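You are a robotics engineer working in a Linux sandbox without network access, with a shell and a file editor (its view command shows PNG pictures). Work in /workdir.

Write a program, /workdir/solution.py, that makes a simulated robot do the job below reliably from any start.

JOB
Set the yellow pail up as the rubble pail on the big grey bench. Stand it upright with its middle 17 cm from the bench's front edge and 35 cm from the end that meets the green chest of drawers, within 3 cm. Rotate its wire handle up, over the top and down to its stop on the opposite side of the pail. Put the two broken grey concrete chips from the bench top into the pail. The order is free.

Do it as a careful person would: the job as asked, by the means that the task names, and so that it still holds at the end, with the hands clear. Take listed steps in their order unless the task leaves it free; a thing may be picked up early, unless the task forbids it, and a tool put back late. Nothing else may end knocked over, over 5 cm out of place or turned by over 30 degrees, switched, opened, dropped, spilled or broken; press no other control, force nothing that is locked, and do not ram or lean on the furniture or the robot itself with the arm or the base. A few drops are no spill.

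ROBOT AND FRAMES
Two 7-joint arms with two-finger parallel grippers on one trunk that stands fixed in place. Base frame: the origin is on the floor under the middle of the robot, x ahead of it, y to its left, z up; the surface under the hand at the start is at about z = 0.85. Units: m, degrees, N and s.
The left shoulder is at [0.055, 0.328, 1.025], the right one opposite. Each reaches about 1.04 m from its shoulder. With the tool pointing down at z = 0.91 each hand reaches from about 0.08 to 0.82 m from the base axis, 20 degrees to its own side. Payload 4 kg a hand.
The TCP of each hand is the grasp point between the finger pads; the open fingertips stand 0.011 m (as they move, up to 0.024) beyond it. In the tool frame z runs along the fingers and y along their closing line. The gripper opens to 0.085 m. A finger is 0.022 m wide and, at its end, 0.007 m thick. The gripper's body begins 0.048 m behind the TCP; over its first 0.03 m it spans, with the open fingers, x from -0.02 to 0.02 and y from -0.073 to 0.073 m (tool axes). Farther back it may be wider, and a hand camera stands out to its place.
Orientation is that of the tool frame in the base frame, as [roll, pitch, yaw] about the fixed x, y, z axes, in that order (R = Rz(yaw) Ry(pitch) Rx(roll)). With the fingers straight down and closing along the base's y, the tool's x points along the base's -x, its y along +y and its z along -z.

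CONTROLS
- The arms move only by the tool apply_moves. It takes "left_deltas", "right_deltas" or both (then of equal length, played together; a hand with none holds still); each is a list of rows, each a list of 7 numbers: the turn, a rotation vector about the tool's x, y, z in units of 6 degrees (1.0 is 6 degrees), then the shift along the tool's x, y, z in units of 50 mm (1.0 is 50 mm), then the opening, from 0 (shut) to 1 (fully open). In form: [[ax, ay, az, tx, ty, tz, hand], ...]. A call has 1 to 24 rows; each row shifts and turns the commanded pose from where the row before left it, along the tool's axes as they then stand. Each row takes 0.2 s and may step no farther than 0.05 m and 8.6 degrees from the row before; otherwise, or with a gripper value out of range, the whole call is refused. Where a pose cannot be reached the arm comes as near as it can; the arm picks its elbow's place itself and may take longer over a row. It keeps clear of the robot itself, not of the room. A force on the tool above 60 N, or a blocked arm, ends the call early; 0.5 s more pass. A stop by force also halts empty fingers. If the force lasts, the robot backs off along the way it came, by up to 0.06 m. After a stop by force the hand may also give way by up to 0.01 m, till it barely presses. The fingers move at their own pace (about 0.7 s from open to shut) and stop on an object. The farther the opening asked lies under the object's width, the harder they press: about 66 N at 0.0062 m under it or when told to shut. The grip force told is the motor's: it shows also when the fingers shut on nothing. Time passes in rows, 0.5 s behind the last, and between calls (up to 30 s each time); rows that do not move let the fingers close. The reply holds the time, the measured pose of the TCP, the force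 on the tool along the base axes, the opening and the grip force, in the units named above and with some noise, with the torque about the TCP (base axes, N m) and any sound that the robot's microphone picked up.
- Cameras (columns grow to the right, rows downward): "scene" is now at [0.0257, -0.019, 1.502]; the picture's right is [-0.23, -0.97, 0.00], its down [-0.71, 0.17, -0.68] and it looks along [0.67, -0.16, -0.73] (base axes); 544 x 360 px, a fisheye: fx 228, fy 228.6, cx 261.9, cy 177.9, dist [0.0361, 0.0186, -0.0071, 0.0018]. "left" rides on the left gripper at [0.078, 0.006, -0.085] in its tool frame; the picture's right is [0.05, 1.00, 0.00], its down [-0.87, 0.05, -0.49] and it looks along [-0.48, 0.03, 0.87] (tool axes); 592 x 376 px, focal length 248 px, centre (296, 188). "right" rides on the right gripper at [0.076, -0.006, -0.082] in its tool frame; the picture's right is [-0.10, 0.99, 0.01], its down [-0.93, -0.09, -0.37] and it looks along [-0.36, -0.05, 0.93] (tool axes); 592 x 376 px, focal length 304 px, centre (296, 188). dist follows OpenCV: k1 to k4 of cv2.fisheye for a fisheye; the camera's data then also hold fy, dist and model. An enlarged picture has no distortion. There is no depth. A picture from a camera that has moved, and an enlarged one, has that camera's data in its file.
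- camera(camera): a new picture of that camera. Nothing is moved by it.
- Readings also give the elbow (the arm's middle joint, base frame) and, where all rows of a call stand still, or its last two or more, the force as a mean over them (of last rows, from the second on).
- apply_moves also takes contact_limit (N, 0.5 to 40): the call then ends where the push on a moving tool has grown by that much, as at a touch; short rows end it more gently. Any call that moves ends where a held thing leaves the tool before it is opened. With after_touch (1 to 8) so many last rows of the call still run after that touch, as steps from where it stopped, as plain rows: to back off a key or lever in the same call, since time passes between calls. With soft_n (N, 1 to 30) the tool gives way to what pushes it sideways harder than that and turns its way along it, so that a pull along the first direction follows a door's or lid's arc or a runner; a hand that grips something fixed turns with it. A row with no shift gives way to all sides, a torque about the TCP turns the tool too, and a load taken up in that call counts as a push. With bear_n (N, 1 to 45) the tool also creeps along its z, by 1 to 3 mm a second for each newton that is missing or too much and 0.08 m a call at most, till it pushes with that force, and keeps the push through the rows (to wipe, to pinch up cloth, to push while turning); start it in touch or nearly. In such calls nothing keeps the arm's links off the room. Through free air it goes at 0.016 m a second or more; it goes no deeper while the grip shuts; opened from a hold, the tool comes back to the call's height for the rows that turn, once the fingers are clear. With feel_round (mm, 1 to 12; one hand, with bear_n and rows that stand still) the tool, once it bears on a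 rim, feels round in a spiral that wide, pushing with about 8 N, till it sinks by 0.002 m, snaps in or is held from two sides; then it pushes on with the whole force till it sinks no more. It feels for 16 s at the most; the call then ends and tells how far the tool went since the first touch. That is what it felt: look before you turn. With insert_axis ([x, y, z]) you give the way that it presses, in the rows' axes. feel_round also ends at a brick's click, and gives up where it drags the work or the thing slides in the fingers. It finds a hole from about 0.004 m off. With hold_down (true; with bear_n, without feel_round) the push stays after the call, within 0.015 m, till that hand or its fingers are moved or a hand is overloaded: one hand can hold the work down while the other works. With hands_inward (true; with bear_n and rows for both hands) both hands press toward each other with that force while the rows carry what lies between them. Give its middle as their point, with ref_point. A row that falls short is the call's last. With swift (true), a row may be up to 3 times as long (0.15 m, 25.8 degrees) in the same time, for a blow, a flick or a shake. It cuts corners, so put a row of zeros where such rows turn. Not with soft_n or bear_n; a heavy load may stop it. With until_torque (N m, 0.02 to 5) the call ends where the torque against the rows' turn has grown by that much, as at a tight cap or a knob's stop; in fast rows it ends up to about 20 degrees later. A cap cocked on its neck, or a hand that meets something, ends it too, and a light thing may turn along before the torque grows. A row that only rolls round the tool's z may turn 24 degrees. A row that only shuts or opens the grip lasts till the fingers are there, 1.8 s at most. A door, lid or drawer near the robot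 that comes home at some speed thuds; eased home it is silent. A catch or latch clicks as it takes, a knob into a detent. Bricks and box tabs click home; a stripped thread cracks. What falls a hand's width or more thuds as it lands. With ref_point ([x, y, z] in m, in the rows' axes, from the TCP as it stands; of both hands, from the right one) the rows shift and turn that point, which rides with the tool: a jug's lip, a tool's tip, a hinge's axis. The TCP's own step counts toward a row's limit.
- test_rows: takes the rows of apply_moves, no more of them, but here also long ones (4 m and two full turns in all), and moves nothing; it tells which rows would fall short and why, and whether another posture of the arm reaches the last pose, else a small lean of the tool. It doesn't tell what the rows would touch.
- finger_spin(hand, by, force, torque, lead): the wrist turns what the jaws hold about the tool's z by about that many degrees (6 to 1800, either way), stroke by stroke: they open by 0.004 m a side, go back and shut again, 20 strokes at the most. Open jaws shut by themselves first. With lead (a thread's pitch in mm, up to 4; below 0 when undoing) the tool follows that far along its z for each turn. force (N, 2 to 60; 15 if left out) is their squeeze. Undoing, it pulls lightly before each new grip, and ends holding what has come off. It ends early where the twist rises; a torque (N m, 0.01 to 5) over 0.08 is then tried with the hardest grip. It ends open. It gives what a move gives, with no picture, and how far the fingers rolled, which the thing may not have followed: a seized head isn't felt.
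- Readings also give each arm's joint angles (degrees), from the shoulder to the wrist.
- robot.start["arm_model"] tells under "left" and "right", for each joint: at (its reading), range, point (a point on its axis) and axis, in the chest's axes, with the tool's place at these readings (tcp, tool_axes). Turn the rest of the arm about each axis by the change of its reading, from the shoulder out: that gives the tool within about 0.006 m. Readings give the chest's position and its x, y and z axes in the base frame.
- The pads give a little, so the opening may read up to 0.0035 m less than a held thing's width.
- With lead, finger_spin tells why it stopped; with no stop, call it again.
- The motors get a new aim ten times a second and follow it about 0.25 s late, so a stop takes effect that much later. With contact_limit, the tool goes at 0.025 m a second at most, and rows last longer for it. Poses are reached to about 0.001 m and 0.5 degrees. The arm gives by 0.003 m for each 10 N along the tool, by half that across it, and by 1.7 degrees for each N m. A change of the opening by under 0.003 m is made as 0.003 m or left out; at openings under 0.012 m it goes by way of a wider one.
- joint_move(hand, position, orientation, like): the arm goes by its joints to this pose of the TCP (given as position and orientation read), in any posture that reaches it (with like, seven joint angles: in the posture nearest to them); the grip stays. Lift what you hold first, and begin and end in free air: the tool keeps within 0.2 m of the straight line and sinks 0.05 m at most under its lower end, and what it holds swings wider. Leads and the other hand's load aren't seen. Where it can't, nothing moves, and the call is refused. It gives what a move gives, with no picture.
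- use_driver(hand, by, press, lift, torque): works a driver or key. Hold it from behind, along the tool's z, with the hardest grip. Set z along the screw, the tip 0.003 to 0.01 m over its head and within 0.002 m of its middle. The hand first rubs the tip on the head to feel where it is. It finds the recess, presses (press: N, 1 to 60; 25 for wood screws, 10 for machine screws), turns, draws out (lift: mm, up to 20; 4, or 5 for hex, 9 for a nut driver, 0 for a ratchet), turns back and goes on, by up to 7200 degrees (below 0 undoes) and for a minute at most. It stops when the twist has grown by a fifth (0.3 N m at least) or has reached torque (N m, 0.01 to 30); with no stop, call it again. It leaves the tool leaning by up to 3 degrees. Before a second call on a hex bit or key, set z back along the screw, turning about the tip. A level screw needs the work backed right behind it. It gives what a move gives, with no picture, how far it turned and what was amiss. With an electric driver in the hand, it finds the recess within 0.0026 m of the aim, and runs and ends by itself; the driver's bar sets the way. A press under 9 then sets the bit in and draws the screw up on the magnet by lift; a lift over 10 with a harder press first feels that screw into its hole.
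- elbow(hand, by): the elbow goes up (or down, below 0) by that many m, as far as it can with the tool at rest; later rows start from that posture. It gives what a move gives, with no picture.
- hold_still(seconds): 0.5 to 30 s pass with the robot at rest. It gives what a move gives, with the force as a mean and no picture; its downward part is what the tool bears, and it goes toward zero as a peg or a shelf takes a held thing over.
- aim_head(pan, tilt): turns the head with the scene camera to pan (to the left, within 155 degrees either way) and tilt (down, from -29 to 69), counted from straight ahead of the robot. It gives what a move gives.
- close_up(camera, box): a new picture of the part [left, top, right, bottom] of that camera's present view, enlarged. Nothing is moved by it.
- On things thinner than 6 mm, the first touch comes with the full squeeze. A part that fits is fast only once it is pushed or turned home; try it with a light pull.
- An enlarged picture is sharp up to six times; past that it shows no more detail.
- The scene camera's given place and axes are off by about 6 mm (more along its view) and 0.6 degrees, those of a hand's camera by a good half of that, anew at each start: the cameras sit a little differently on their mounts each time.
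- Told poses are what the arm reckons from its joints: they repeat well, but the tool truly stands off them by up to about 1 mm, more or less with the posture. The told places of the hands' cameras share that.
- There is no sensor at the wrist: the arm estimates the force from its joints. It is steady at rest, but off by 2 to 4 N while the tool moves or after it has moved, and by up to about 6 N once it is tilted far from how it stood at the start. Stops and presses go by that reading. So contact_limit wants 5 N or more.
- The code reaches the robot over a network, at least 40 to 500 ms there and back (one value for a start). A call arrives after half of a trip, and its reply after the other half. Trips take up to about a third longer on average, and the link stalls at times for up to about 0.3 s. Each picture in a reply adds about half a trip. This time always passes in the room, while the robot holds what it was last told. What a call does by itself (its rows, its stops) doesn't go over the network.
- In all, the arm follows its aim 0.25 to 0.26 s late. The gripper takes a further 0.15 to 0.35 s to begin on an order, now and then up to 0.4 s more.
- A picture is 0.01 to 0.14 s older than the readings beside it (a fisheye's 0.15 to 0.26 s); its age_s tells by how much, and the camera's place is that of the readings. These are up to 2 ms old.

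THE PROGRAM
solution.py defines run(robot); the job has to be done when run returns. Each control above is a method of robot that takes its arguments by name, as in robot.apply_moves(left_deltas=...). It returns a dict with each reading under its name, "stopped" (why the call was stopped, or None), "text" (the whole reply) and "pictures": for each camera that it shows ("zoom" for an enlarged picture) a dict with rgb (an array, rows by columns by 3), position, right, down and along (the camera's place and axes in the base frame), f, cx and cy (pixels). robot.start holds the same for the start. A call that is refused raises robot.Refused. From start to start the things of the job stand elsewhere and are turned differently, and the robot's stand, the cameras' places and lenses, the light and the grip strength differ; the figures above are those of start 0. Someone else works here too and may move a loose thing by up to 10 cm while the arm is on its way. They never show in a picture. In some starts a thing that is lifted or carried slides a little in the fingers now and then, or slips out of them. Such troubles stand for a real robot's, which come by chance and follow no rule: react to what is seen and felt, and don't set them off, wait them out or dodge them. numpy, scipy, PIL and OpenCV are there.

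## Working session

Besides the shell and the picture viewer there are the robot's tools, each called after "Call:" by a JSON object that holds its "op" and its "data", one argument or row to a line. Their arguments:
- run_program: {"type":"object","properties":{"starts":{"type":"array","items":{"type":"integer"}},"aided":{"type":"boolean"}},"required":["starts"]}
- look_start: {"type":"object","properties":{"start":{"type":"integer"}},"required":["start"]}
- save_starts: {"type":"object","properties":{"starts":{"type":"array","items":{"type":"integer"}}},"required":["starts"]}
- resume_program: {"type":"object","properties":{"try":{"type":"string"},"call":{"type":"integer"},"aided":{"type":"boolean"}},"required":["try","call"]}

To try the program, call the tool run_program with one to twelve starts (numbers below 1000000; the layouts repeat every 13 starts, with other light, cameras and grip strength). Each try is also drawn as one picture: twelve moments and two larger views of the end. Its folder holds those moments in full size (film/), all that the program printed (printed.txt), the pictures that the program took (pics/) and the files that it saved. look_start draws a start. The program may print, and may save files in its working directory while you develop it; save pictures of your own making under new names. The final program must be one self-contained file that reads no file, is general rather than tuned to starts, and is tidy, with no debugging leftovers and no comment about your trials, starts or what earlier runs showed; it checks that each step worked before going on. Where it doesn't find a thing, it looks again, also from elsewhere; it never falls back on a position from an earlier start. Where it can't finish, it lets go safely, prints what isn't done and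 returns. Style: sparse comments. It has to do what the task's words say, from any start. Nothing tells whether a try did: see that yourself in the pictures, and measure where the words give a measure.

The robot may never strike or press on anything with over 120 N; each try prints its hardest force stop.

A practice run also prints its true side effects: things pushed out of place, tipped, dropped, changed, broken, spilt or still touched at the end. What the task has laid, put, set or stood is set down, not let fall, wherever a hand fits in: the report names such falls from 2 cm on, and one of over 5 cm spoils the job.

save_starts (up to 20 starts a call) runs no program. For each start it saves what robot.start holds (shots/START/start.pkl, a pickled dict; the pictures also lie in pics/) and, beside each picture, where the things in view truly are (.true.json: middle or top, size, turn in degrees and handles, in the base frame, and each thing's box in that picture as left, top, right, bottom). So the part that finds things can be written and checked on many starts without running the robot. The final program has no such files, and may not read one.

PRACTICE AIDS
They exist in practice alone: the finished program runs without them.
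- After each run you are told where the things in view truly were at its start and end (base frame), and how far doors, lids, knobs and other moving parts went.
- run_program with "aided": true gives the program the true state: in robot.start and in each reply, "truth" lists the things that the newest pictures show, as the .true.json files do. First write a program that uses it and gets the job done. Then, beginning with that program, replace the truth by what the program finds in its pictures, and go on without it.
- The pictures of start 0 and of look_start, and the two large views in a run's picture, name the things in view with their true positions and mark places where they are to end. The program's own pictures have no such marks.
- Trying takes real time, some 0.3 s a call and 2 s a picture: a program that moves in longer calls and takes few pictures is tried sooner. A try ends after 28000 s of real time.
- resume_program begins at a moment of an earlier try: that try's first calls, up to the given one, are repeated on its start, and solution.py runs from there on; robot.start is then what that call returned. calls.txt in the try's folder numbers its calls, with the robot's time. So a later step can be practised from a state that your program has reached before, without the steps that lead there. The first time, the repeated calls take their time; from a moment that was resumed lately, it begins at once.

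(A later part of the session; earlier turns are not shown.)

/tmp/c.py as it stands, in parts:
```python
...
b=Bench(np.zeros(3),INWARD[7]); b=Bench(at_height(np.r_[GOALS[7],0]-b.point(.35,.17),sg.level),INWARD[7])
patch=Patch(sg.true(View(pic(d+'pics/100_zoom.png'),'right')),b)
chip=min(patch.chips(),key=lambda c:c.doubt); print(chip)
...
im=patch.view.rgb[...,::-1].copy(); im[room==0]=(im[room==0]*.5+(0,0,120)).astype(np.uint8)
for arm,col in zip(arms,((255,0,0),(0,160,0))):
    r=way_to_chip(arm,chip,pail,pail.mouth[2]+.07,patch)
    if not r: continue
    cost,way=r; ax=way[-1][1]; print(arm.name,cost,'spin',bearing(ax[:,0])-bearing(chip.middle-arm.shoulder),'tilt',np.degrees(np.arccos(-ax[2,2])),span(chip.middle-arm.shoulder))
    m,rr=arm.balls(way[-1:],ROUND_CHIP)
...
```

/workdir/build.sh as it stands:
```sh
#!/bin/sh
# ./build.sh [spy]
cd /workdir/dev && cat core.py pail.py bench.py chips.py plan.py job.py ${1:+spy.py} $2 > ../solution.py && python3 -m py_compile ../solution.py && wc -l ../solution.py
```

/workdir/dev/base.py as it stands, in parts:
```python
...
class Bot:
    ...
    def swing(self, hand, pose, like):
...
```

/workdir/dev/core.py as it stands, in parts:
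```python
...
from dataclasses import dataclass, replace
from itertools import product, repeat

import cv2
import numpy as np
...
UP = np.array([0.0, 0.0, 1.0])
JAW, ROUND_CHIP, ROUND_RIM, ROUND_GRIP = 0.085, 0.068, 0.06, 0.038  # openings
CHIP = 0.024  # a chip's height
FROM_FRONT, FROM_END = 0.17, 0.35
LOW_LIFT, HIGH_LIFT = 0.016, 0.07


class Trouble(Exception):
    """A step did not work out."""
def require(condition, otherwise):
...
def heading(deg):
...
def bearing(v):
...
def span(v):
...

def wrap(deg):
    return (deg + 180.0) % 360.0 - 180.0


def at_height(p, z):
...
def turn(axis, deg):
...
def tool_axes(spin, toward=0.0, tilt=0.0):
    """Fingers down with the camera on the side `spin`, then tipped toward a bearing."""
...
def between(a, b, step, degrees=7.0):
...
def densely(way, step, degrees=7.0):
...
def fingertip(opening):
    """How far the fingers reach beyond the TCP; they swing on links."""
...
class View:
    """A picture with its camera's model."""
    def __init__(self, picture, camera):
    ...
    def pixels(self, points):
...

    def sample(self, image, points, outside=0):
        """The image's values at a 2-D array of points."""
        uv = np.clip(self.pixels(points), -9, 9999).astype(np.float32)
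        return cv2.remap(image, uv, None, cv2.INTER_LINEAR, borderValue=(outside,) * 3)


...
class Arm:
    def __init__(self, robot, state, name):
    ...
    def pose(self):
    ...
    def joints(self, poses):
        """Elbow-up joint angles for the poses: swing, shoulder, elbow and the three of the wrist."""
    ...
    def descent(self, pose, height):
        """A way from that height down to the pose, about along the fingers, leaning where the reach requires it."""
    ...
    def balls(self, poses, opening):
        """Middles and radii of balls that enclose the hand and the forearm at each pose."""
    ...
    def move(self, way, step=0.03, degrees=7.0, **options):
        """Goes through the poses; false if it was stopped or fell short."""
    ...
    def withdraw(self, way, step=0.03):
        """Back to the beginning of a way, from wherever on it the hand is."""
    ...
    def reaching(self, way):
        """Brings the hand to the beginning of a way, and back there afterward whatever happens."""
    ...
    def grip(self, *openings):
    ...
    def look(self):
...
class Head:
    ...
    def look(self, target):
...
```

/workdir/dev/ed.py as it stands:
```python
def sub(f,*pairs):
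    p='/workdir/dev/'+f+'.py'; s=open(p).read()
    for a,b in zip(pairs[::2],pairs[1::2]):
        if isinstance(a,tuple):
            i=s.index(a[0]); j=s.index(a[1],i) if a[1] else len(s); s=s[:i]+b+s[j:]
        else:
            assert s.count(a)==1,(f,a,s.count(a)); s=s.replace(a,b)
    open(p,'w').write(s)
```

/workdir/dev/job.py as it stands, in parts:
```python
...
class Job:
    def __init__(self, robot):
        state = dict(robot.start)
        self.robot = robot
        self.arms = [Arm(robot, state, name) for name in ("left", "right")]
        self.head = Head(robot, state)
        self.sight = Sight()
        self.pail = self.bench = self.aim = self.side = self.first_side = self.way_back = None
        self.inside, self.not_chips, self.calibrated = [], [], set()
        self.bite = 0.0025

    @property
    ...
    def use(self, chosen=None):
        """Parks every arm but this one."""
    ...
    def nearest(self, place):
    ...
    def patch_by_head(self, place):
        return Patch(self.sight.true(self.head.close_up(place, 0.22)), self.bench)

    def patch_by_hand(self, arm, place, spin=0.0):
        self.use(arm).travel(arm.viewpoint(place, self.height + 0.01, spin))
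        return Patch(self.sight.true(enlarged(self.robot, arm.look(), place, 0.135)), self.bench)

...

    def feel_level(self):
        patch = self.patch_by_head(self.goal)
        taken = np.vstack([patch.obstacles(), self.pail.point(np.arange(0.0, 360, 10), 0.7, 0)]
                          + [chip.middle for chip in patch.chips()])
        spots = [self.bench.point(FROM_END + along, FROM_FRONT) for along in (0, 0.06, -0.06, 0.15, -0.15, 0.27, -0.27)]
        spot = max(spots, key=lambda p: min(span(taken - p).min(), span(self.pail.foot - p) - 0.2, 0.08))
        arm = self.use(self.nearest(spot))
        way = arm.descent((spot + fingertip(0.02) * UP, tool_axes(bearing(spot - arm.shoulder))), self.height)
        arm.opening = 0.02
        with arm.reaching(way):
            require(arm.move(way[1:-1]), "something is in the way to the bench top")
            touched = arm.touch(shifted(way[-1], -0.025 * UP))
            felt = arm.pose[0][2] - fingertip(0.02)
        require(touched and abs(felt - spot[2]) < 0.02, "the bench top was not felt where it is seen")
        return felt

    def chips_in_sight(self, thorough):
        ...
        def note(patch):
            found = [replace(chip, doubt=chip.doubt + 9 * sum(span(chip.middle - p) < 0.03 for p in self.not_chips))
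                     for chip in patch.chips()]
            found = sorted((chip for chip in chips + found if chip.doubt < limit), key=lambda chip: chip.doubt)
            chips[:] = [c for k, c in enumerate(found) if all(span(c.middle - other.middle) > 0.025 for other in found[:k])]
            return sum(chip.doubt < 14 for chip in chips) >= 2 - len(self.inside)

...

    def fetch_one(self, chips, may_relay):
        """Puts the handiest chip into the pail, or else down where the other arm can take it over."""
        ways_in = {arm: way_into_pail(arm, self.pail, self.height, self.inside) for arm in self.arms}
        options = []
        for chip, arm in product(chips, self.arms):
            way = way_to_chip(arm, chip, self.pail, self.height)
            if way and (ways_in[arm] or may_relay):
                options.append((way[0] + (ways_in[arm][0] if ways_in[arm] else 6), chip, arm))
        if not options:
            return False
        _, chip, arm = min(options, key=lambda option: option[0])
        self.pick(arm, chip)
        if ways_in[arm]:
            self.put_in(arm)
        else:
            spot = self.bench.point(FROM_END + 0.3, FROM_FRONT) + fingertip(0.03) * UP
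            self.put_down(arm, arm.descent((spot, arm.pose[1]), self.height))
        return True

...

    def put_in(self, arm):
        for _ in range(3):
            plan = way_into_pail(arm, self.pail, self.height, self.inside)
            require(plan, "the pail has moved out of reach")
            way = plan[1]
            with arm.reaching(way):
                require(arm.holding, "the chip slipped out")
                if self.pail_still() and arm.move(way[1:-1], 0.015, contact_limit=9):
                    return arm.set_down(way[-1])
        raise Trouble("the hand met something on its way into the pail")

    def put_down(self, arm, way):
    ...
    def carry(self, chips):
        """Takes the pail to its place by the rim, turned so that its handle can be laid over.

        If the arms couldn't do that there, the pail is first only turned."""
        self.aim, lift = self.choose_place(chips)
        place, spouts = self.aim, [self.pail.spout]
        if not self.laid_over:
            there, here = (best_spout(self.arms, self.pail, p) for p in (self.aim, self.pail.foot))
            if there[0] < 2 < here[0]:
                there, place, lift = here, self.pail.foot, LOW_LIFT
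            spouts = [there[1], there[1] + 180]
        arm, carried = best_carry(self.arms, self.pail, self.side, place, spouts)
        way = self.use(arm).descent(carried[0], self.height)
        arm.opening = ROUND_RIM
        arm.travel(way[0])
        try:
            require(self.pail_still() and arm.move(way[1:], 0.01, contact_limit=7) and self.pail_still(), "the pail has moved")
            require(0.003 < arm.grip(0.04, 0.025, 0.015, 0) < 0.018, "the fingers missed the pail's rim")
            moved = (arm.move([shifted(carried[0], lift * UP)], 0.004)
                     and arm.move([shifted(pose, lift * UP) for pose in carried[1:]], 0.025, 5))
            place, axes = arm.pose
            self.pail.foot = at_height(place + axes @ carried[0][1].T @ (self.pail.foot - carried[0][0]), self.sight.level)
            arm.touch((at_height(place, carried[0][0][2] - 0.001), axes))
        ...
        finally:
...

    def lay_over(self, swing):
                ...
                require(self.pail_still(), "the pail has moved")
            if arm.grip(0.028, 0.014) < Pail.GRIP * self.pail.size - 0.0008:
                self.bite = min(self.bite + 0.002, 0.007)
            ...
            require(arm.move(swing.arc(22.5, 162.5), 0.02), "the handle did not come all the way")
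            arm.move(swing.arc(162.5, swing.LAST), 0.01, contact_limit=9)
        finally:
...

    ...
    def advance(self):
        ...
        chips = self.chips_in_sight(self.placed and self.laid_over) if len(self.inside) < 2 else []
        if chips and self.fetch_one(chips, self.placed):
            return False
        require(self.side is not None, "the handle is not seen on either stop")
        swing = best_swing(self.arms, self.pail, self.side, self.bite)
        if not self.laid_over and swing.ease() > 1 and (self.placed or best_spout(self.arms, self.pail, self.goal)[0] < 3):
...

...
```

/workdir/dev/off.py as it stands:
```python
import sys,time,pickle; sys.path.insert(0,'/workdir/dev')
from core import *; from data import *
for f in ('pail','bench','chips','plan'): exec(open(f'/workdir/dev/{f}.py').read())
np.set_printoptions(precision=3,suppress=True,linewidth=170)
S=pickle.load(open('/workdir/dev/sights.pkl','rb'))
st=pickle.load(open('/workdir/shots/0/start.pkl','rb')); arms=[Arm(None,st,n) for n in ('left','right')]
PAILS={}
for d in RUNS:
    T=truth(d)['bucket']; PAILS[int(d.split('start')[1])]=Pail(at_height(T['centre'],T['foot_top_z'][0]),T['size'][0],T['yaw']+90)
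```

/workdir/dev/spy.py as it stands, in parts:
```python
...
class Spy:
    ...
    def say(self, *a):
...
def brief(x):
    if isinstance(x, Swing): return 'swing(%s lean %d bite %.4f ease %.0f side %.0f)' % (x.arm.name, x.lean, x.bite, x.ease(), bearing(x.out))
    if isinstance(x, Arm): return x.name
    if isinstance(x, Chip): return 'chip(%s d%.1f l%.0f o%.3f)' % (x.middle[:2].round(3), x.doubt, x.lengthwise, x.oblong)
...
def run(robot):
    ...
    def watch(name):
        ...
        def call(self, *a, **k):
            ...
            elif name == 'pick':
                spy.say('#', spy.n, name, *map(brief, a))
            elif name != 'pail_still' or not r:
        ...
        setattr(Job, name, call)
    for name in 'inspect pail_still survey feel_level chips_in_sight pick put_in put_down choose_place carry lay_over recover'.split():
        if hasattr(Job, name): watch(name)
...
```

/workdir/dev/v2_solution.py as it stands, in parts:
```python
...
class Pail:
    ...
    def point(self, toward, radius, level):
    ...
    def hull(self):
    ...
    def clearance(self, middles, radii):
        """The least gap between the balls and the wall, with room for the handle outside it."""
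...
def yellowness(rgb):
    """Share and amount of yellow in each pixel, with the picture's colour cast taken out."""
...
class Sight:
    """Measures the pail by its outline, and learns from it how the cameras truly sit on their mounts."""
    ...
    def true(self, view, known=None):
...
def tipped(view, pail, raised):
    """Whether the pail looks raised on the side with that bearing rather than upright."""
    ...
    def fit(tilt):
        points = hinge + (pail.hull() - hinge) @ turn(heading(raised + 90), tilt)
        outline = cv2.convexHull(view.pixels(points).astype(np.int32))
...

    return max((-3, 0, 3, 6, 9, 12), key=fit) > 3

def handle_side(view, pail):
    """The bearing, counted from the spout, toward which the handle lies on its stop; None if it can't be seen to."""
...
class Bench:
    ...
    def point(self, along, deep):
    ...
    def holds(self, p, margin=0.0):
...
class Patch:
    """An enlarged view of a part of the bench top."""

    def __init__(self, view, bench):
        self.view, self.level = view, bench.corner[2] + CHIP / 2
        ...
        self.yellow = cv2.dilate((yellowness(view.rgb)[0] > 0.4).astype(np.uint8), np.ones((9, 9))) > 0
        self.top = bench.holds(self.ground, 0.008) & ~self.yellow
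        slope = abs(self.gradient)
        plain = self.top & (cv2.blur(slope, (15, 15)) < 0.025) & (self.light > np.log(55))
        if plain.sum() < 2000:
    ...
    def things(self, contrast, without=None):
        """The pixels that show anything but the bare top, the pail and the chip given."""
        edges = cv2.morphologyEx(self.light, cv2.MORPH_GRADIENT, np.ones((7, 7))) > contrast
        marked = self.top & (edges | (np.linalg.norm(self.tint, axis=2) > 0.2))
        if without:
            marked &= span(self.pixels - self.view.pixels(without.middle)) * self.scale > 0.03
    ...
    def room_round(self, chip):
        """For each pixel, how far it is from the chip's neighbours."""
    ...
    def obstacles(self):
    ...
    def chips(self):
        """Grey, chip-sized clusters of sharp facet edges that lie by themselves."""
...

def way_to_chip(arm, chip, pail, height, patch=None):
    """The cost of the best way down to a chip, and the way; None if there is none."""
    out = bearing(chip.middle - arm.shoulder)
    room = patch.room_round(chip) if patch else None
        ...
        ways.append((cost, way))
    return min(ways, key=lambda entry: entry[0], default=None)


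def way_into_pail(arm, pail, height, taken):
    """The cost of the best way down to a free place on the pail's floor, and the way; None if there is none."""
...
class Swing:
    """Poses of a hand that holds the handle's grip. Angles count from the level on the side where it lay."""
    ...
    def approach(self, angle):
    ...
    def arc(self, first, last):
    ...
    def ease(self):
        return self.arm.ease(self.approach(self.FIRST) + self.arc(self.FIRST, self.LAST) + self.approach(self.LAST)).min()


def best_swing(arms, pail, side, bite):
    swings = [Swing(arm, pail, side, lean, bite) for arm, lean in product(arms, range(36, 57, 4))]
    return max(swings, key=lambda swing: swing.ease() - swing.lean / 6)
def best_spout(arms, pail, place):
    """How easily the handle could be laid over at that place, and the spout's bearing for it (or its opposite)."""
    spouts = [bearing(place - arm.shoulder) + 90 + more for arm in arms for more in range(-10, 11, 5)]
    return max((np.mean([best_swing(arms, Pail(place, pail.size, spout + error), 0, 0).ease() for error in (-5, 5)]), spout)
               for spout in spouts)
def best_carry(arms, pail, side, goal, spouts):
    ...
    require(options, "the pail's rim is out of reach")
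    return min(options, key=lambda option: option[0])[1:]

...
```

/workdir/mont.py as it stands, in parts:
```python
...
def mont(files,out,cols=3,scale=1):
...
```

```bash
cd /workdir && export OMP_NUM_THREADS=1
python3 - <<'E'
exec(open('/workdir/dev/ed.py').read())
sub('core', "0.085, 0.068, 0.06, 0.038", "0.085, 0.062, 0.06, 0.038")
sub('plan', ("def way_to_chip(", "def way_into_pail"), '''def way_to_chip(arm, chip, pail, height, patch=None, failed=()):
    """The cost of the best way down to a chip, and the way. Ways like those that failed cost more."""
    out = bearing(chip.middle - arm.shoulder)
    room = patch.room_round(chip) if patch else None
    grasps = []
    for spin, tilt, roll in product(out + np.arange(-135, 136, 15), (0, -10, 10, -20, 20, 30, 40, 48), (0, -12, 12)):
        axes = tool_axes(spin, spin, tilt) @ turn([1, 0, 0], roll)
        tip = at_height(chip.middle + 0.009 * axes[:, 2], pail.foot[2] + 0.003 + abs(axes[2, :2]) @ [0.011, 0.02])
        grasp = tip - fingertip(0.03) * axes[:, 2], axes
        cost = abs(tilt) / 10 + abs(roll) / 7 + abs(spin - out) / 200
        cost += 250 * chip.oblong * np.sin(np.radians(spin - chip.lengthwise)) ** 2
        grasps.append((cost + 4 * sum(len(between(grasp, other, 0.04, 25)) == 1 for other in failed), grasp))
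    best = np.inf, None
    for cost, grasp in sorted(grasps, key=first):
        if cost > best[0] or arm.ease([grasp])[0] < 3:
            continue
        way = arm.descent(grasp, height)
        poses = densely(way, 0.04)
        middles, radii = arm.balls(poses, ROUND_CHIP)
        ease, gap = arm.ease(poses).min(), pail.clearance(middles, radii)
        cost += max(8 - ease, 0) / 3 + 150 * max(0.035 - gap, 0)
        if patch:
            low = middles[..., 2] - radii < pail.foot[2] + 0.075
            free = (patch.view.sample(room, middles, 1) - radii)[low].min()
            cost += 250 * max(0.012 - free, 0) + 750 * max(-free, 0)
        if ease > 2 and gap > 0.012 and cost < best[0]:
            best = cost, way
    return best


''',
'and the way; None if there is none."""\n    out = bearing(pail.foot', 'and the way."""\n    out = bearing(pail.foot',
"    return min(ways, key=lambda entry: entry[0], default=None)\n", "    return min(ways, key=first, default=(np.inf, None))\n",
"    return min(options, key=lambda option: option[0])[1:]", "    return min(options, key=first)[1:]",
"        return self.arm.ease(self.approach(self.FIRST) + self.arc(self.FIRST, self.LAST) + self.approach(self.LAST)).min()\n",
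'''        """Also small where the wrist would pass over the shoulder, as the elbow would then flip."""
        poses = self.approach(self.FIRST) + self.arc(self.FIRST, self.LAST) + self.approach(self.LAST)
        return min(self.arm.ease(poses).min(), self.arm.joints(poses)[:, 1].min() + 25)
''', "Pail(place, pail.size, spout + error), 0, 0).ease()", "Pail(place, pail.size, spout + error)).ease()",
"def best_swing(arms, pail, side, bite):\n    swings = [Swing(arm, pail, side, lean, bite)", "def best_swing(arms, pail, side=0, deeper=0.0):\n    swings = [Swing(arm, pail, side, lean, 0.0155 * pail.size + deeper)")
sub('core', "from itertools import product, repeat\n", "from itertools import product, repeat\nfrom operator import itemgetter\n", "LOW_LIFT, HIGH_LIFT = 0.016, 0.07\n", "LOW_LIFT, HIGH_LIFT = 0.016, 0.07\n\nfirst = itemgetter(0)\n",
"    def sample(self, image", '''    def covered(self, points):
        """The pixels within the outline of the points."""
        outline = cv2.convexHull(np.clip(self.pixels(points), -2e4, 2e4).astype(np.int32))
        return cv2.fillConvexPoly(np.zeros(self.rgb.shape[:2], np.uint8), outline, 1) > 0

    def sample(self, image''')
sub('pail', ("        points = hinge + ", "    return max((-3"), "        return votes[view.covered(hinge + (pail.hull() - hinge) @ turn(heading(raised + 90), tilt))].sum()\n\n")
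sub('chips', "    def __init__(self, view, bench):", "    def __init__(self, view, bench, pail):",
"        self.top = bench.holds(self.ground, 0.008) & ~self.yellow\n", "        self.top = bench.holds(self.ground, 0.008) & ~self.yellow\n        self.pail = view.covered(Pail(pail.foot - 0.02 * UP, 1.2 * pail.size, 0.0).hull())\n",
"(np.linalg.norm(self.tint, axis=2) > 0.2))\n", "(np.linalg.norm(self.tint, axis=2) > 0.2)) | self.yellow & ~self.pail\n")
sub('job', "0.22)), self.bench)", "0.22)), self.bench, self.pail)", "0.135)), self.bench)", "0.135)), self.bench, self.pail)",
"        self.inside, self.not_chips, self.calibrated = [], [], set()\n        self.bite = 0.0025\n", "        self.inside, self.not_chips, self.cramped, self.failed_grasps = [], [], [], []\n        self.calibrated = set()\n        self.deeper = 0.0\n",
("    def fetch_one(", "    def put_in("), '''    def fetch_one(self, chips):
        """Puts a chip into the pail, or else down where the other arm can take it over.

        A chip with too little room round it waits till the pail is in its place."""
        into_pail = {arm: min(way_into_pail(arm, self.pail, self.height, self.inside)[0], 6 if self.placed else np.inf)
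                     for arm in self.arms}

        def options(chips, patch=None):
            for chip, arm in product(chips, self.arms):
                if into_pail[arm] < np.inf and (self.placed or not count_near(chip.middle, self.cramped)):
                    cost, way = way_to_chip(arm, chip, self.pail, self.height, patch, self.failed_grasps)
                    if cost < (np.inf if self.placed else 8):
                        yield cost + into_pail[arm], chip, arm, way

        rough = min(options(chips), key=first, default=None)
        if not rough:
            return False
        _, guess, arm, _ = rough
        chip, patch = self.look_closely(arm, guess)
        best = min(options([chip], patch), key=first, default=None)
        if not best:
            self.cramped.append(guess.middle)
            return True
        _, _, arm, way = best
        self.pick(self.use(arm), way)
        if way_into_pail(arm, self.pail, self.height, self.inside)[1]:
            self.put_in(arm)
        else:
            spot = self.bench.point(FROM_END + 0.3, FROM_FRONT) + fingertip(0.03) * UP
            self.put_down(arm, arm.descent((spot, tool_axes(bearing(spot - arm.shoulder))), self.height))
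        return True

    def look_closely(self, arm, guess):
        patch = self.patch_by_hand(arm, guess.middle, (0, 40, -40)[count_near(guess.middle, self.not_chips) % 3])
        seen = [(chip.doubt + min(span(chip.middle - guess.middle) / 0.006, 9), chip) for chip in patch.chips()]
        doubt, chip = min(seen, key=first, default=(np.inf, None))
        if doubt > 24:
            self.not_chips.append(guess.middle)
            raise Trouble("a closer look showed no chip")
        return chip, patch

    def pick(self, arm, way):
        self.way_back = way
        self.failed_grasps.append(way[-1])
        arm.opening = ROUND_CHIP
        with arm.reaching(way):
            require(arm.move(way[1:3]) and arm.move(way[3:], 0.01, contact_limit=7), "the hand met something near the chip")
            if not 0.015 < arm.grip(0) < 0.052:
                arm.grip(ROUND_CHIP)
                raise Trouble("the fingers missed the chip")
        require(arm.holding, "the chip slipped out")
        self.failed_grasps.pop()

''',
"9 * sum(span(chip.middle - p) < 0.03 for p in self.not_chips))\n                     for chip", "9 * count_near(chip.middle, self.not_chips)) for chip",
"self.fetch_one(chips, self.placed)", "self.fetch_one(chips)",
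"if there[0] < 2 < here[0]:", "if there[0] < min(3, here[0]):",
"self.side, self.bite)", "self.side, self.deeper)",
("            if arm.grip(0.028, 0.014) <", "            arm.move(swing.arc(162.5"), '''            firm = arm.grip(0.028, 0.014)
            if firm < Pail.GRIP * self.pail.size - 0.001:
                self.deeper = min(self.deeper + 0.002, 0.004)
                raise Trouble("the fingers did not get far enough round the handle's grip")
            if not arm.move(past_rim, 0.01, contact_limit=9) or tipped(self.sight.true(arm.look()), self.pail, bearing(swing.out)):
                arm.withdraw(past_rim, 0.004)
                self.deeper -= 0.0025
                raise Trouble("the handle did not come past the rim")
            require(arm.move(swing.arc(22.5, 90), 0.02), "the handle did not come up")
            for _ in range(2):  # the grip may have crept toward the fingertips
                if arm.width < firm - 0.0005:
                    arm.grip(0.028)
                    swing.bite += 0.0015
                    arm.move([swing.pose(90)])
                    arm.grip(0.014)
            require(arm.move(swing.arc(95, 162.5), 0.02), "the handle did not come all the way")
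''')
sub('core', "def wrap(deg):", "def count_near(place, others):\n    return sum(span(place - other) < 0.03 for other in others)\n\n\ndef wrap(deg):")
sub('spy', "chips_in_sight pick", "chips_in_sight look_closely pick", "spy.say('#', spy.n, name, *map(brief, a))", "ax = a[1][-1][1]; spy.say('#', spy.n, name, a[0].name, 'spin %.0f tilt %.0f roll %.0f' % (bearing(ax[:, 0]), np.degrees(np.arcsin(ax[2, 0])), np.degrees(np.arcsin(ax[2, 1]))))",
"    if isinstance(x, Arm)", "    if isinstance(x, Patch): return ''\n    if isinstance(x, Arm)")
E
./build.sh spy
python3 - <<'E'
s=open('/tmp/c.py').read().replace("'right')),b)","'right')),b,pail)").replace("for arm,col in zip(arms,((255,0,0),(0,160,0))):","for arm,col,pail in zip(arms*2,((255,0,0),(0,160,0),(255,200,0),(0,255,255)),[pail]*2+[replace(pail,foot=b.point(.35,.17))]*2):\n    t=time.time()").replace("if not r:","if not r[1]:").replace(",span(chip.middle-arm.shoulder))",",time.time()-t)")
open('/tmp/c.py','w').write(s+'''
for L in range(13): print(L,'%.0f %.0f'%(best_spout(arms,pail,np.r_[GOALS[L],.85])[0],best_spout(arms,pail,PAILS.get(L,pail).foot)[0]),end=' | ')
''')
E
python3 /tmp/c.py
```

```text
1230 ../solution.py
Chip(middle=array([ 0.808, -0.117,  0.858]), lengthwise=np.float64(-162.19956410040515), oblong=np.float64(0.008991242926392501), doubt=np.float64(2.643844645722606))
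left 15.612624302206846 spin -30.000000000000004 tilt 32.10229117081968 0.10559606552124023
right 19.213256042715138 spin -75.00000000000001 tilt 32.10229117081967 0.19449806213378906
left 9.290912747962143 spin 60.0 tilt 49.117607890900004 0.1052086353302002
right 3.6493934303396256 spin 30.0 tilt 29.999999999999993 0.05528402328491211
[ 0.726 -0.14   1.323] [-0.056  0.045 -0.997]
0 10 11 | 1 16 13 | 2 12 9 | 3 17 17 | 4 15 19 | 5 10 9 | 6 18 10 | 7 10 14 | 8 -3 11 | 9 15 17 | 10 17 16 | 11 12 15 | 12 11 14 | 
```

View /workdir/v/m.png

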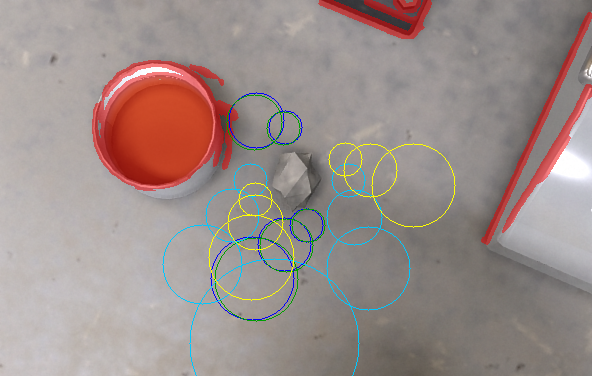

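```bash
cd /workdir && export OMP_NUM_THREADS=1 && python3 - <<'E'
exec(open('/workdir/dev/ed.py').read())
sub('job', ("    def feel_level(self):", "        arm = self.use(self.nearest(spot))"), '''    def free_spot(self, offsets):
        """A bare place on the bench, so far along it from the goal; the first offsets are preferred."""
        spots = [self.bench.point(FROM_END + along, FROM_FRONT) for along in offsets]
        patch = self.patch_by_head(spots[0])
        taken = np.vstack([patch.obstacles(), self.pail.foot] + [chip.middle for chip in patch.chips()])
        return max(spots, key=lambda p: min(span(taken - p).min(), span(self.pail.foot - p) - 0.2, 0.08))

    def feel_level(self):
        spot = self.free_spot((0, 0.06, -0.06, 0.15, -0.15, 0.27, -0.27))
''', "spot = self.bench.point(FROM_END + 0.3, FROM_FRONT) + fingertip", "spot = self.free_spot((0.3, 0.35, 0.26, 0.4, 0.45)) + fingertip")
E
./build.sh spy
```

```text
1233 ../solution.py
```

Call:
{"op": "run_program", "data": {
  "starts": [117,118,119,121,122,124,125],
  "aided": true
}}

```text
start 117: the program ran to its end; ended at 418 s after 170 calls; force stops 0; side effects: none; picture: runs/021_start117/film.png
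truly, at the start (base frame, m): bucket middle [0.5, -0.403, 0.986], turned -12.0 degrees; second bucket handle middle [0.473, -0.537, 1.094], turned to 93.0 degrees (shut 93.0, open -93.0); concrete chip middle [0.659, -0.113, 0.862], turned 96.0 degrees; probe thermometer middle [0.397, -0.705, 0.86], turned -107.0 degrees
truly, at the end (base frame, m): bucket middle [0.574, 0.18, 0.986], turned -8.0 degrees; main bench top [0.771, -0.445, 0.85], turned -96.0 degrees; second bucket handle middle [0.592, 0.315, 1.094], turned to -93.0 degrees (shut 93.0, open -93.0); concrete chip middle [0.55, 0.18, 0.866], turned -11.0 degrees; concrete chip middle [0.585, 0.197, 0.866], turned -169.0 degrees
truly, parts that move: second bucket handle turns from 93 (shut) to -93 (open) degrees: 93 at the start, -93 to 93 on the way, -93 at the end; rebound hammer plunger slides from 0 (shut) to 60 (open) mm: -0 at the start, -0 to -0 on the way, -0 at the end; ultrasonic pulse tester sliding probe slides from 0 (shut) to 46 (open) mm: 0 at the start, 0 to 0 on the way, 0 at the end; bench scale tare button slides from 0 (shut) to 2 (open) mm: -0 at the start, -0 to -0 on the way, -0 at the end; cube height gauge jaw slides from 0 (shut) to 80 (open) mm: 0.3 at the start, 0.3 to 0.3 on the way, 0.3 at the end
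The pail stands in its place, with its handle laid over and both chips in it.

start 118: the program ran to its end; ended at 460 s after 197 calls; force stops 0; side effects: none; picture: runs/021_start118/film.png
truly, at the start (base frame, m): bucket middle [0.649, -0.175, 0.981], turned -15.0 degrees; second bucket handle middle [0.615, -0.303, 1.087], turned to 93.0 degrees (shut 93.0, open -93.0); concrete chip middle [0.829, 0.058, 0.862], turned -108.0 degrees; concrete chip middle [0.674, -0.006, 0.861], turned 11.0 degrees; probe thermometer middle [0.513, -0.592, 0.858], turned -141.0 degrees; rebound hammer plunger middle [0.697, 0.362, 0.874], slid to -0.0 (shut 0.0, open 0.06); mould of fresh concrete middle [0.839, -0.462, 0.905], turned -83.0 degrees
truly, at the end (base frame, m): bucket middle [0.566, 0.311, 0.981], turned 12.0 degrees; main bench top [0.865, -0.263, 0.848], turned -85.0 degrees; second bucket handle middle [0.539, 0.441, 1.087], turned to -93.0 degrees (shut 93.0, open -93.0); concrete chip middle [0.588, 0.337, 0.866], turned 90.0 degrees; concrete chip middle [0.542, 0.291, 0.865], turned 97.0 degrees
truly, parts that move: second bucket handle turns from 93 (shut) to -93 (open) degrees: 93 at the start, -93 to 93 on the way, -93 at the end; rebound hammer plunger slides from 0 (shut) to 60 (open) mm: -0 at the start, -0 to -0 on the way, -0 at the end; ultrasonic pulse tester sliding probe slides from 0 (shut) to 46 (open) mm: 0 at the start, 0 to 0 on the way, 0 at the end; bench scale tare button slides from 0 (shut) to 2 (open) mm: -0 at the start, -0 to -0 on the way, -0 at the end; cube height gauge jaw slides from 0 (shut) to 80 (open) mm: 0.3 at the start, 0.3 to 0.3 on the way, 0.3 at the end; ultrasonic pulse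 tester pulse button slides from 0 (shut) to 4 (open) mm: -0 at the start, -0 to -0 on the way, -0 at the end
Trouble: a closer look showed no chip
The pail stands in its place, with its handle laid over and both chips in it.

start 119: the program ran to its end; ended at 445 s after 203 calls; force stops 0; side effects: none; picture: runs/021_start119/film.png
truly, at the start (base frame, m): bucket middle [0.501, -0.317, 0.987], turned 176.0 degrees; second bucket handle middle [0.511, -0.176, 1.1], turned to 93.0 degrees (shut 93.0, open -93.0); concrete chip middle [0.661, -0.131, 0.857], turned 178.0 degrees; rebound hammer plunger middle [0.681, 0.352, 0.871], slid to -0.0 (shut 0.0, open 0.06); probe thermometer middle [0.381, -0.728, 0.856], turned -123.0 degrees
truly, at the end (base frame, m): bucket middle [0.581, 0.213, 0.987], turned 174.0 degrees; main bench top [0.779, -0.389, 0.846], turned -94.0 degrees; second bucket handle middle [0.567, 0.072, 1.1], turned to -93.0 degrees (shut 93.0, open -93.0); concrete chip middle [0.585, 0.19, 0.862], turned 95.0 degrees; concrete chip middle [0.552, 0.215, 0.861], turned -174.0 degrees
truly, parts that move: second bucket handle turns from 93 (shut) to -93 (open) degrees: 93 at the start, -93 to 93 on the way, -93 at the end; rebound hammer plunger slides from 0 (shut) to 60 (open) mm: -0 at the start, -0 to -0 on the way, -0 at the end; ultrasonic pulse tester sliding probe slides from 0 (shut) to 46 (open) mm: 0 at the start, 0 to 0 on the way, 0 at the end; bench scale tare button slides from 0 (shut) to 2 (open) mm: -0 at the start, -0 to -0 on the way, -0 at the end; cube height gauge jaw slides from 0 (shut) to 80 (open) mm: 0.3 at the start, 0.3 to 0.3 on the way, 0.3 at the end
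The pail stands in its place, with its handle laid over and both chips in it.

start 121: the program ran to its end; ended at 432 s after 169 calls; force stops 0; side effects: none; picture: runs/021_start121/film.png
truly, at the start (base frame, m): bucket middle [0.629, -0.333, 0.969], turned -85.0 degrees; main bench top [0.889, -0.315, 0.843], turned -85.0 degrees; second bucket handle middle [0.503, -0.345, 1.07], turned to 93.0 degrees (shut 93.0, open -93.0); concrete chip middle [0.773, 0.048, 0.856], turned -75.0 degrees; concrete chip middle [0.648, -0.066, 0.855], turned 48.0 degrees
truly, at the end (base frame, m): bucket middle [0.594, 0.255, 0.969], turned -4.0 degrees; main bench top [0.889, -0.315, 0.843], turned -85.0 degrees; second bucket handle middle [0.602, 0.381, 1.07], turned to -93.0 degrees (shut 93.0, open -93.0); concrete chip middle [0.631, 0.278, 0.86], turned 57.0 degrees; concrete chip middle [0.592, 0.23, 0.859], turned 88.0 degrees
truly, parts that move: second bucket handle turns from 93 (shut) to -93 (open) degrees: 93 at the start, -93 to 93 on the way, -93 at the end; rebound hammer plunger slides from 0 (shut) to 60 (open) mm: -0 at the start, -0 to -0 on the way, -0 at the end; ultrasonic pulse tester sliding probe slides from 0 (shut) to 46 (open) mm: 0 at the start, 0 to 0 on the way, 0 at the end; bench scale tare button slides from 0 (shut) to 2 (open) mm: -0 at the start, -0 to -0 on the way, -0 at the end; cube height gauge jaw slides from 0 (shut) to 80 (open) mm: 0.3 at the start, 0.3 to 0.3 on the way, 0.3 at the end
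The pail stands in its place, with its handle laid over and both chips in it.

start 122: the program ran to its end; ended at 379 s after 164 calls; force stops 0; side effects: none; picture: runs/021_start122/film.png
truly, at the start (base frame, m): bucket middle [0.546, -0.221, 0.989], turned 84.0 degrees; concrete chip middle [0.745, -0.058, 0.866], turned -21.0 degrees; concrete chip middle [0.558, 0.007, 0.865], turned 66.0 degrees; probe thermometer middle [0.473, -0.635, 0.863], turned -117.0 degrees; rebound hammer middle [0.713, 0.392, 0.88], turned -40.0 degrees
truly, at the end (base frame, m): bucket middle [0.537, 0.244, 0.989], turned 180.0 degrees; main bench top [0.817, -0.338, 0.853], turned -86.0 degrees; second bucket handle middle [0.537, 0.108, 1.096], turned to -93.0 degrees (shut 93.0, open -93.0); concrete chip middle [0.491, 0.229, 0.87], turned 23.0 degrees; concrete chip middle [0.543, 0.227, 0.869], turned 76.0 degrees
truly, parts that move: second bucket handle turns from 93 (shut) to -93 (open) degrees: 93 at the start, -93 to 93 on the way, -93 at the end; rebound hammer plunger slides from 0 (shut) to 60 (open) mm: -0 at the start, -0 to -0 on the way, -0 at the end; ultrasonic pulse tester sliding probe slides from 0 (shut) to 46 (open) mm: 0 at the start, 0 to 0 on the way, 0 at the end; bench scale tare button slides from 0 (shut) to 2 (open) mm: -0 at the start, -0 to -0 on the way, -0 at the end; cube height gauge jaw slides from 0 (shut) to 80 (open) mm: 0.3 at the start, 0.3 to 0.3 on the way, 0.3 at the end
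The pail stands in its place, with its handle laid over and both chips in it.

start 124: the program ran to its end; ended at 496 s after 193 calls; force stops 0; side effects: none; picture: runs/021_start124/film.png
truly, at the start (base frame, m): bucket middle [0.573, -0.268, 0.986], turned 88.0 degrees; concrete chip middle [0.806, -0.114, 0.859], turned -176.0 degrees; concrete chip middle [0.487, -0.079, 0.858], turned 94.0 degrees; probe thermometer middle [0.406, -0.666, 0.856], turned -131.0 degrees
truly, at the end (base frame, m): bucket middle [0.563, 0.212, 0.986], turned 176.0 degrees; main bench top [0.79, -0.396, 0.846], turned -91.0 degrees; second bucket handle middle [0.553, 0.072, 1.098], turned to -93.0 degrees (shut 93.0, open -93.0); concrete chip middle [0.554, 0.266, 0.863], turned 129.0 degrees; concrete chip middle [0.566, 0.193, 0.863], turned 73.0 degrees
truly, parts that move: second bucket handle turns from 93 (shut) to -93 (open) degrees: 93 at the start, -93 to 93 on the way, -93 at the end; rebound hammer plunger slides from 0 (shut) to 60 (open) mm: -0 at the start, -0 to -0 on the way, -0 at the end; ultrasonic pulse tester sliding probe slides from 0 (shut) to 46 (open) mm: 0 at the start, 0 to 0 on the way, 0 at the end; bench scale tare button slides from 0 (shut) to 2 (open) mm: -0 at the start, -0 to -0 on the way, -0 at the end; cube height gauge jaw slides from 0 (shut) to 80 (open) mm: 0.3 at the start, 0.3 to 0.3 on the way, 0.3 at the end; ultrasonic pulse tester pulse button slides from 0 (shut) to 4 (open) mm: -0 at the start, -0 to -0 on the way, -0 at the end
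The pail stands in its place, with its handle laid over and both chips in it.

start 125: the program ran to its end; ended at 492 s after 187 calls; force stops 0; side effects: none; picture: runs/021_start125/film.png
truly, at the start (base frame, m): bucket middle [0.599, 0.176, 0.979], turned 109.0 degrees; concrete chip middle [0.504, 0.431, 0.857], turned -32.0 degrees; concrete chip middle [0.305, 0.307, 0.857], turned 28.0 degrees; mould oil pot middle [0.615, 0.567, 0.867], turned -59.0 degrees
truly, at the end (base frame, m): bucket middle [0.279, 0.542, 0.979], turned 172.0 degrees; main bench top [0.851, 0.245, 0.844], turned -50.0 degrees; second bucket handle middle [0.26, 0.408, 1.086], turned to -93.0 degrees (shut 93.0, open -93.0); concrete chip middle [0.263, 0.524, 0.861], turned 35.0 degrees; concrete chip middle [0.273, 0.562, 0.861], turned 21.0 degrees; rebound hammer middle [0.334, 0.829, 0.871], turned -26.0 degrees
truly, parts that move: second bucket handle turns from 93 (shut) to -93 (open) degrees: 93 at the start, -93 to 93 on the way, -93 at the end; rebound hammer plunger slides from 0 (shut) to 60 (open) mm: -0 at the start, -0 to -0 on the way, -0 at the end; ultrasonic pulse tester sliding probe slides from 0 (shut) to 46 (open) mm: 0 at the start, 0 to 0 on the way, 0 at the end; cube height gauge jaw slides from 0 (shut) to 80 (open) mm: 0.3 at the start, 0.3 to 0.3 on the way, 0.3 at the end
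The pail stands in its place, with its handle laid over and both chips in it.
```

```bash
cd /workdir && python3 sm.py 021; python3 bite.py 021
```

```text
117 . goal[-1 -1] pick-r put_in-r . pick-r put_in-r . carry . swing(40 0.0045 9 -98) . | seen off true goal 18 mm
118 . goal[-1 -5] [!49 look_closely a closer look showed no chip] . pick-r put_in-r . carry . pick-l put_in-l . swing(52 0.0043 14 -79) . | seen off true goal 8 mm
119 . goal[ 2 -2] pick-r put_in-r . carry . pick-r put_in-r . swing(40 0.0046 10 84) . | seen off true goal 12 mm
121 . goal[ 0 -3] pick-r put_in-r . pick-r put_in-r . carry . swing(44 0.0041 16 -93) . | seen off true goal 8 mm
122 . goal[-1 -1] pick-r put_in-r . pick-r put_in-r . carry . swing(44 0.0044 9 90) . | seen off true goal 4 mm
124 . goal[-1  0] pick-r put_in-r . . carry . pick-r put_in-r . swing(44 0.0046 10 87) . | seen off true goal 3 mm
125 . goal[ 2 -2] pick-l put_in-l . pick-l put_in-l . carry . swing(44 0.0044 11 85) . carry . | seen off true goal 4 mm
t117 size 0.287 +1.5 lev -0.5 bite err -0.1 def [0.2, 0.2, 0.2, 0.2, 0.2] moved [0. 3.] tilt 0 # side -98
t118 size 0.280 +0.2 lev -0.1 bite err -0.2 def [0.3, 0.3, 0.3, 0.3, 0.3] moved [ 0. -1.] tilt 0 # side -78
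t119 size 0.299 +0.6 lev -0.9 bite err +1.2 def [0.1, 0.1, 0.1, 0.1, 0.1] moved [ 0. -1.] tilt 0 # side 84
t121 size 0.266 +1.1 lev -0.2 bite err -0.1 def [0.0, 0.0, 0.0, -0.3, -0.8] moved [-2. -3.] tilt 0 # side -93
t122 size 0.286 +0.3 lev -1.4 bite err -0.1 def [0.3, -0.0, -0.0, -0.0, -0.4] moved [4. 3.] tilt 0 # side -269
t124 size 0.296 +1.1 lev -0.8 bite err -0.5 def [0.4, 0.4, -0.1, -0.4, -0.4] moved [2. 4.] tilt 0 # side 86
t125 size 0.285 +0.9 lev -0.3 bite err -1.3 def [-0.1, -0.1, -0.5, -0.9, -0.9] moved [4. 4.] tilt 0 # side 84
```

```bash
cd /workdir && cp solution.py dev/v3_solution.py; grep -E '^#|^!|close_up (left|right)' runs/021_start118/log.txt | sed -n '3,12p' | cut -c1-200; python3 - <<'E'
import glob,json,os
fs=[f for f in sorted(glob.glob('runs/021_start118/pics/*_zoom.png'))]
h=[f for f in fs if json.load(open(f[:-4]+'.json'))['position'][2]<1.42]
os.system('python3 mont.py v/m.png 3 0.7 '+' '.join(h[:3]))
E
```

```text
# 41 survey goal [0.5732 0.3091 0.8478] 5.0 pail([ 0.649  -0.1751  0.8478] s0.2805 yaw-14.4)
# 45 chips_in_sight False -> [chip([ 0.669 -0.008] d8.8 l175 o0.003) chip([0.824 0.057] d10.8 l67 o0.010)]
  49 close_up right T [0.649, -0.175, 0.981] -15.0 0 93.0 [0.829, 0.058, 0.862] [0.674, -0.006, 0.861]
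! 49 look_closely a closer look showed no chip
# 56 inspect pail([ 0.6492 -0.1751  0.8479] s0.2808 yaw-14.7) side 180 in [] off 0.4902
# 74 chips_in_sight False -> [chip([0.824 0.057] d9.8 l66 o0.010) chip([ 0.669 -0.008] d15.6 l-177 o0.003)]
  78 close_up right T [0.649, -0.175, 0.981] -15.0 0 93.0 [0.829, 0.058, 0.862] [0.674, -0.006, 0.861]
# 78 look_closely right chip([ 0.669 -0.008] d15.6 l-177 o0.003) -> [chip([ 0.676 -0.008] d15.8 l154 o0.004) ]
# 84 pick right spin -47 tilt 48 roll -0
# 93 put_in right -> None
```

View /workdir/v/m.png

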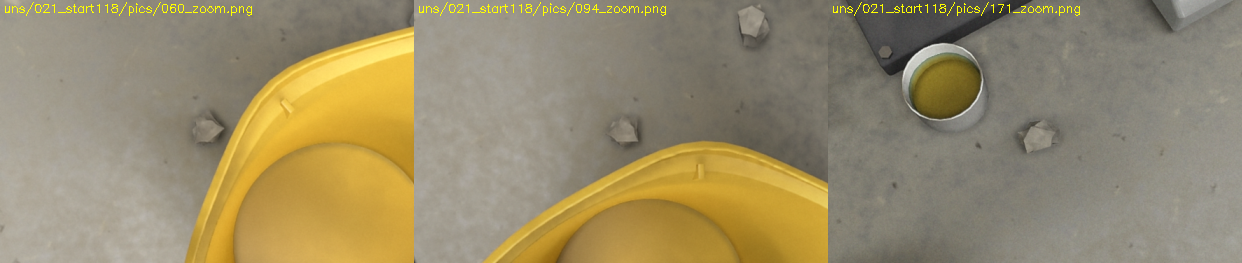

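View /workdir/runs/021_start125/film.png

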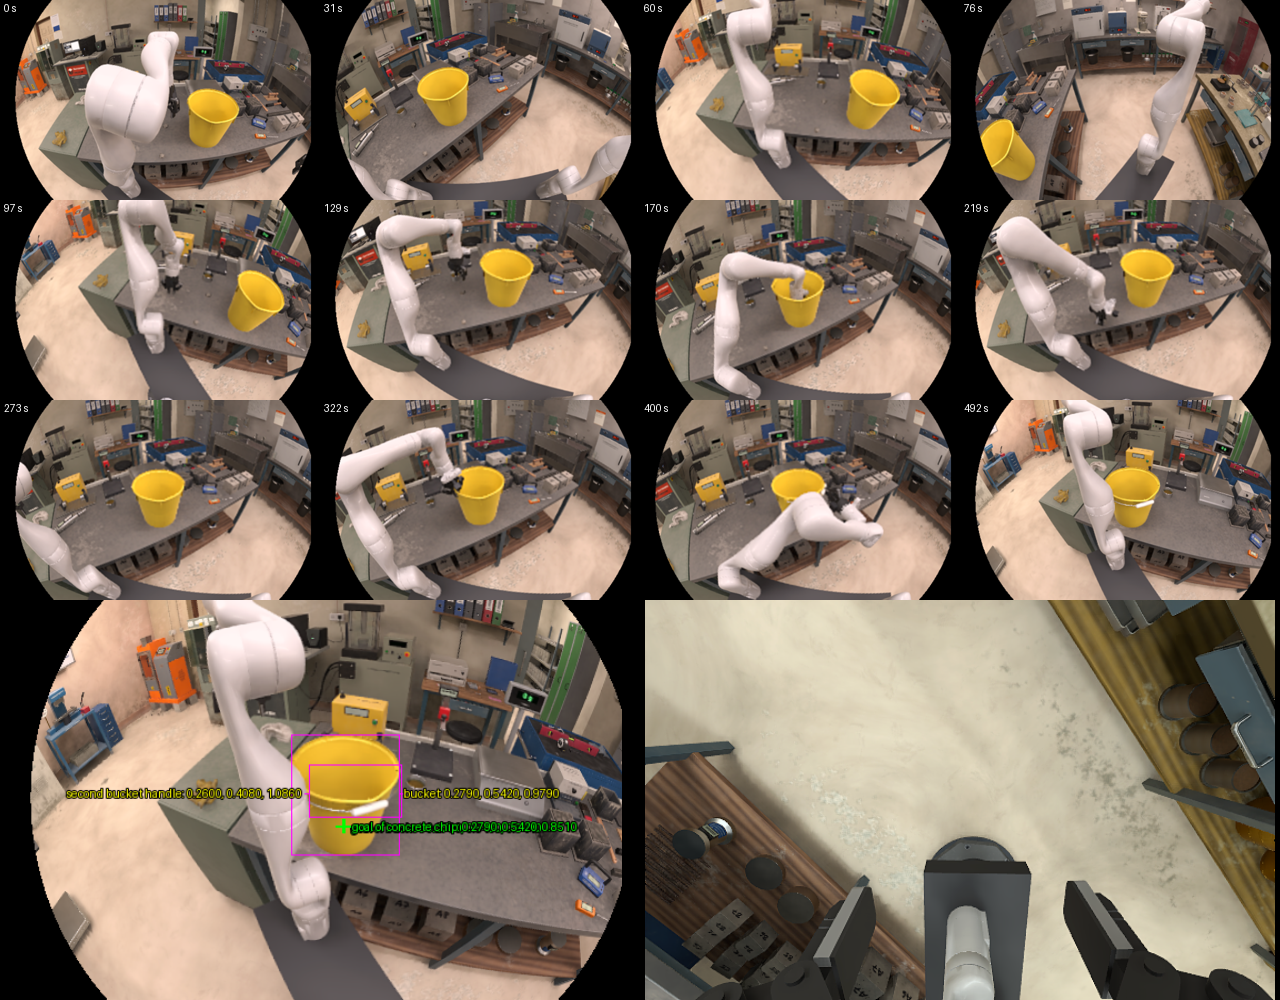

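```bash
cd /workdir && export OMP_NUM_THREADS=1 && grep -h choose_place runs/019_*/log.txt runs/021_*/log.txt | grep -oE '0\.0[0-9]+\]$' | sort | uniq -c; cat > /tmp/h.py <<'E'
exec(open('/workdir/dev/off.py').read())
import re
sc=[];ims=[]
for d in sorted(glob.glob('/workdir/runs/019_*')+glob.glob('/workdir/runs/021_*')):
    n=int(d.split('start')[1]); L=open(d+'/log.txt').read().split('\n'); Z=sorted(glob.glob(d+'/pics/*_zoom.png')); calls=[int(l.split()[0]) for l in L if ' close_up ' in l]; Z=dict(zip(calls,Z))
    row=[]
    for f in sorted(glob.glob(d+'/sight_*.json')):
        J=json.load(open(f)); sg=Sight(); sg.known=np.array(J['known']); pail=Pail(np.array(J['pail'][:3]),*J['pail'][3:]); k=int(f[-8:-5])
        view=sg.true(View(pic(Z[k]),'scene'))
        around = bearing(view.eye - pail.foot) + np.arange(-50.0, 50); levels = np.r_[0.74, np.arange(0.81, 0.89, 0.004)]
        strip = view.sample(yellowness(view.rgb)[0], np.array([pail.point(around, 0.51, level) for level in levels]))
        side=handle_side(view,pail); ac=np.cos(np.radians(around-pail.spout-side)); t=(strip[0]>.3)&(abs(ac)>.08); r=strip[1:].min(0)/strip[0]
        row.append((np.mean(((r<.6)==(ac>0))[t]),t.sum(),np.median(r[t&(ac>0)]) if (t&(ac>0)).any() else 0,np.median(r[t&(ac<0)]) if (t&(ac<0)).any() else 1))
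        cp=[l for l in L if 'choose_place' in l and int(l.split()[1])-k in range(1,40) and int(l.split()[1]) in Z]
        if cp and n in (107,117,118) and not any(m[0]==n for m in ims):
            c=int(cp[0].split()[1]); sv=[l for l in L if 'survey' in l][0]; m=re.search(r'goal \[(.*?)\] (\S+)',sv); g=np.array(m[1].split(),float); b=Bench(np.zeros(3),float(m[2])); b=Bench(g-b.point(.35,.17),b.inward)
            P=Patch(sg.true(View(pic(Z[c-3]),'scene')),b,pail); th=P.obstacles(); th=th[span(th-pail.foot)>.2]
            print(n,'room by shift',[round(1000*max(span(th-g-s*heading(a)).min()-.385*pail.size for a in range(0,360,20))) for s in (0,.012,.016,.02)])
            im=P.view.rgb[...,::-1].copy(); mk=P.things(.42); im[mk]=im[mk]//2+(0,0,120); cv2.polylines(im,[P.view.pixels(g+.385*pail.size*heading(np.arange(0.,360,10))+.027*UP).astype(np.int32)],True,(0,255,0)); ims.append((n,cv2.resize(im,(400,400))))
    row=np.array(row); sc.append([n,row[:,0].min(),row[:,1].min(),row[:,2].max(),row[:,3].min()])
print(np.array(sc).T.round(2)); cv2.imwrite('/workdir/v/m.png',np.hstack([m[1] for m in ims]))
E
python3 /tmp/h.py
```

```text
     17 0.0160]
107 room by shift [-41, -30, -26, -22]
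117 room by shift [-20, -8, -4, 0]
118 room by shift [-9, 3, 7, 11]
[[107.   110.   111.   112.   113.   114.   115.   116.   117.   118.   119.   121.   122.   124.   125.  ]
 [  1.     1.     1.     1.     1.     1.     1.     1.     1.     1.     1.     1.     1.     1.     1.  ]
 [ 81.    82.    78.    76.    83.    84.    78.    79.    79.    82.    78.    84.    77.    78.    77.  ]
 [ -0.06  -0.12   0.03   0.     0.05   0.01   0.02   0.01  -0.08  -0.04  -0.02   0.01   0.     0.     0.05]
 [  1.     0.99   1.     0.99   1.     1.     1.     1.     0.99   1.     0.99   1.     1.     1.     0.99]]
```

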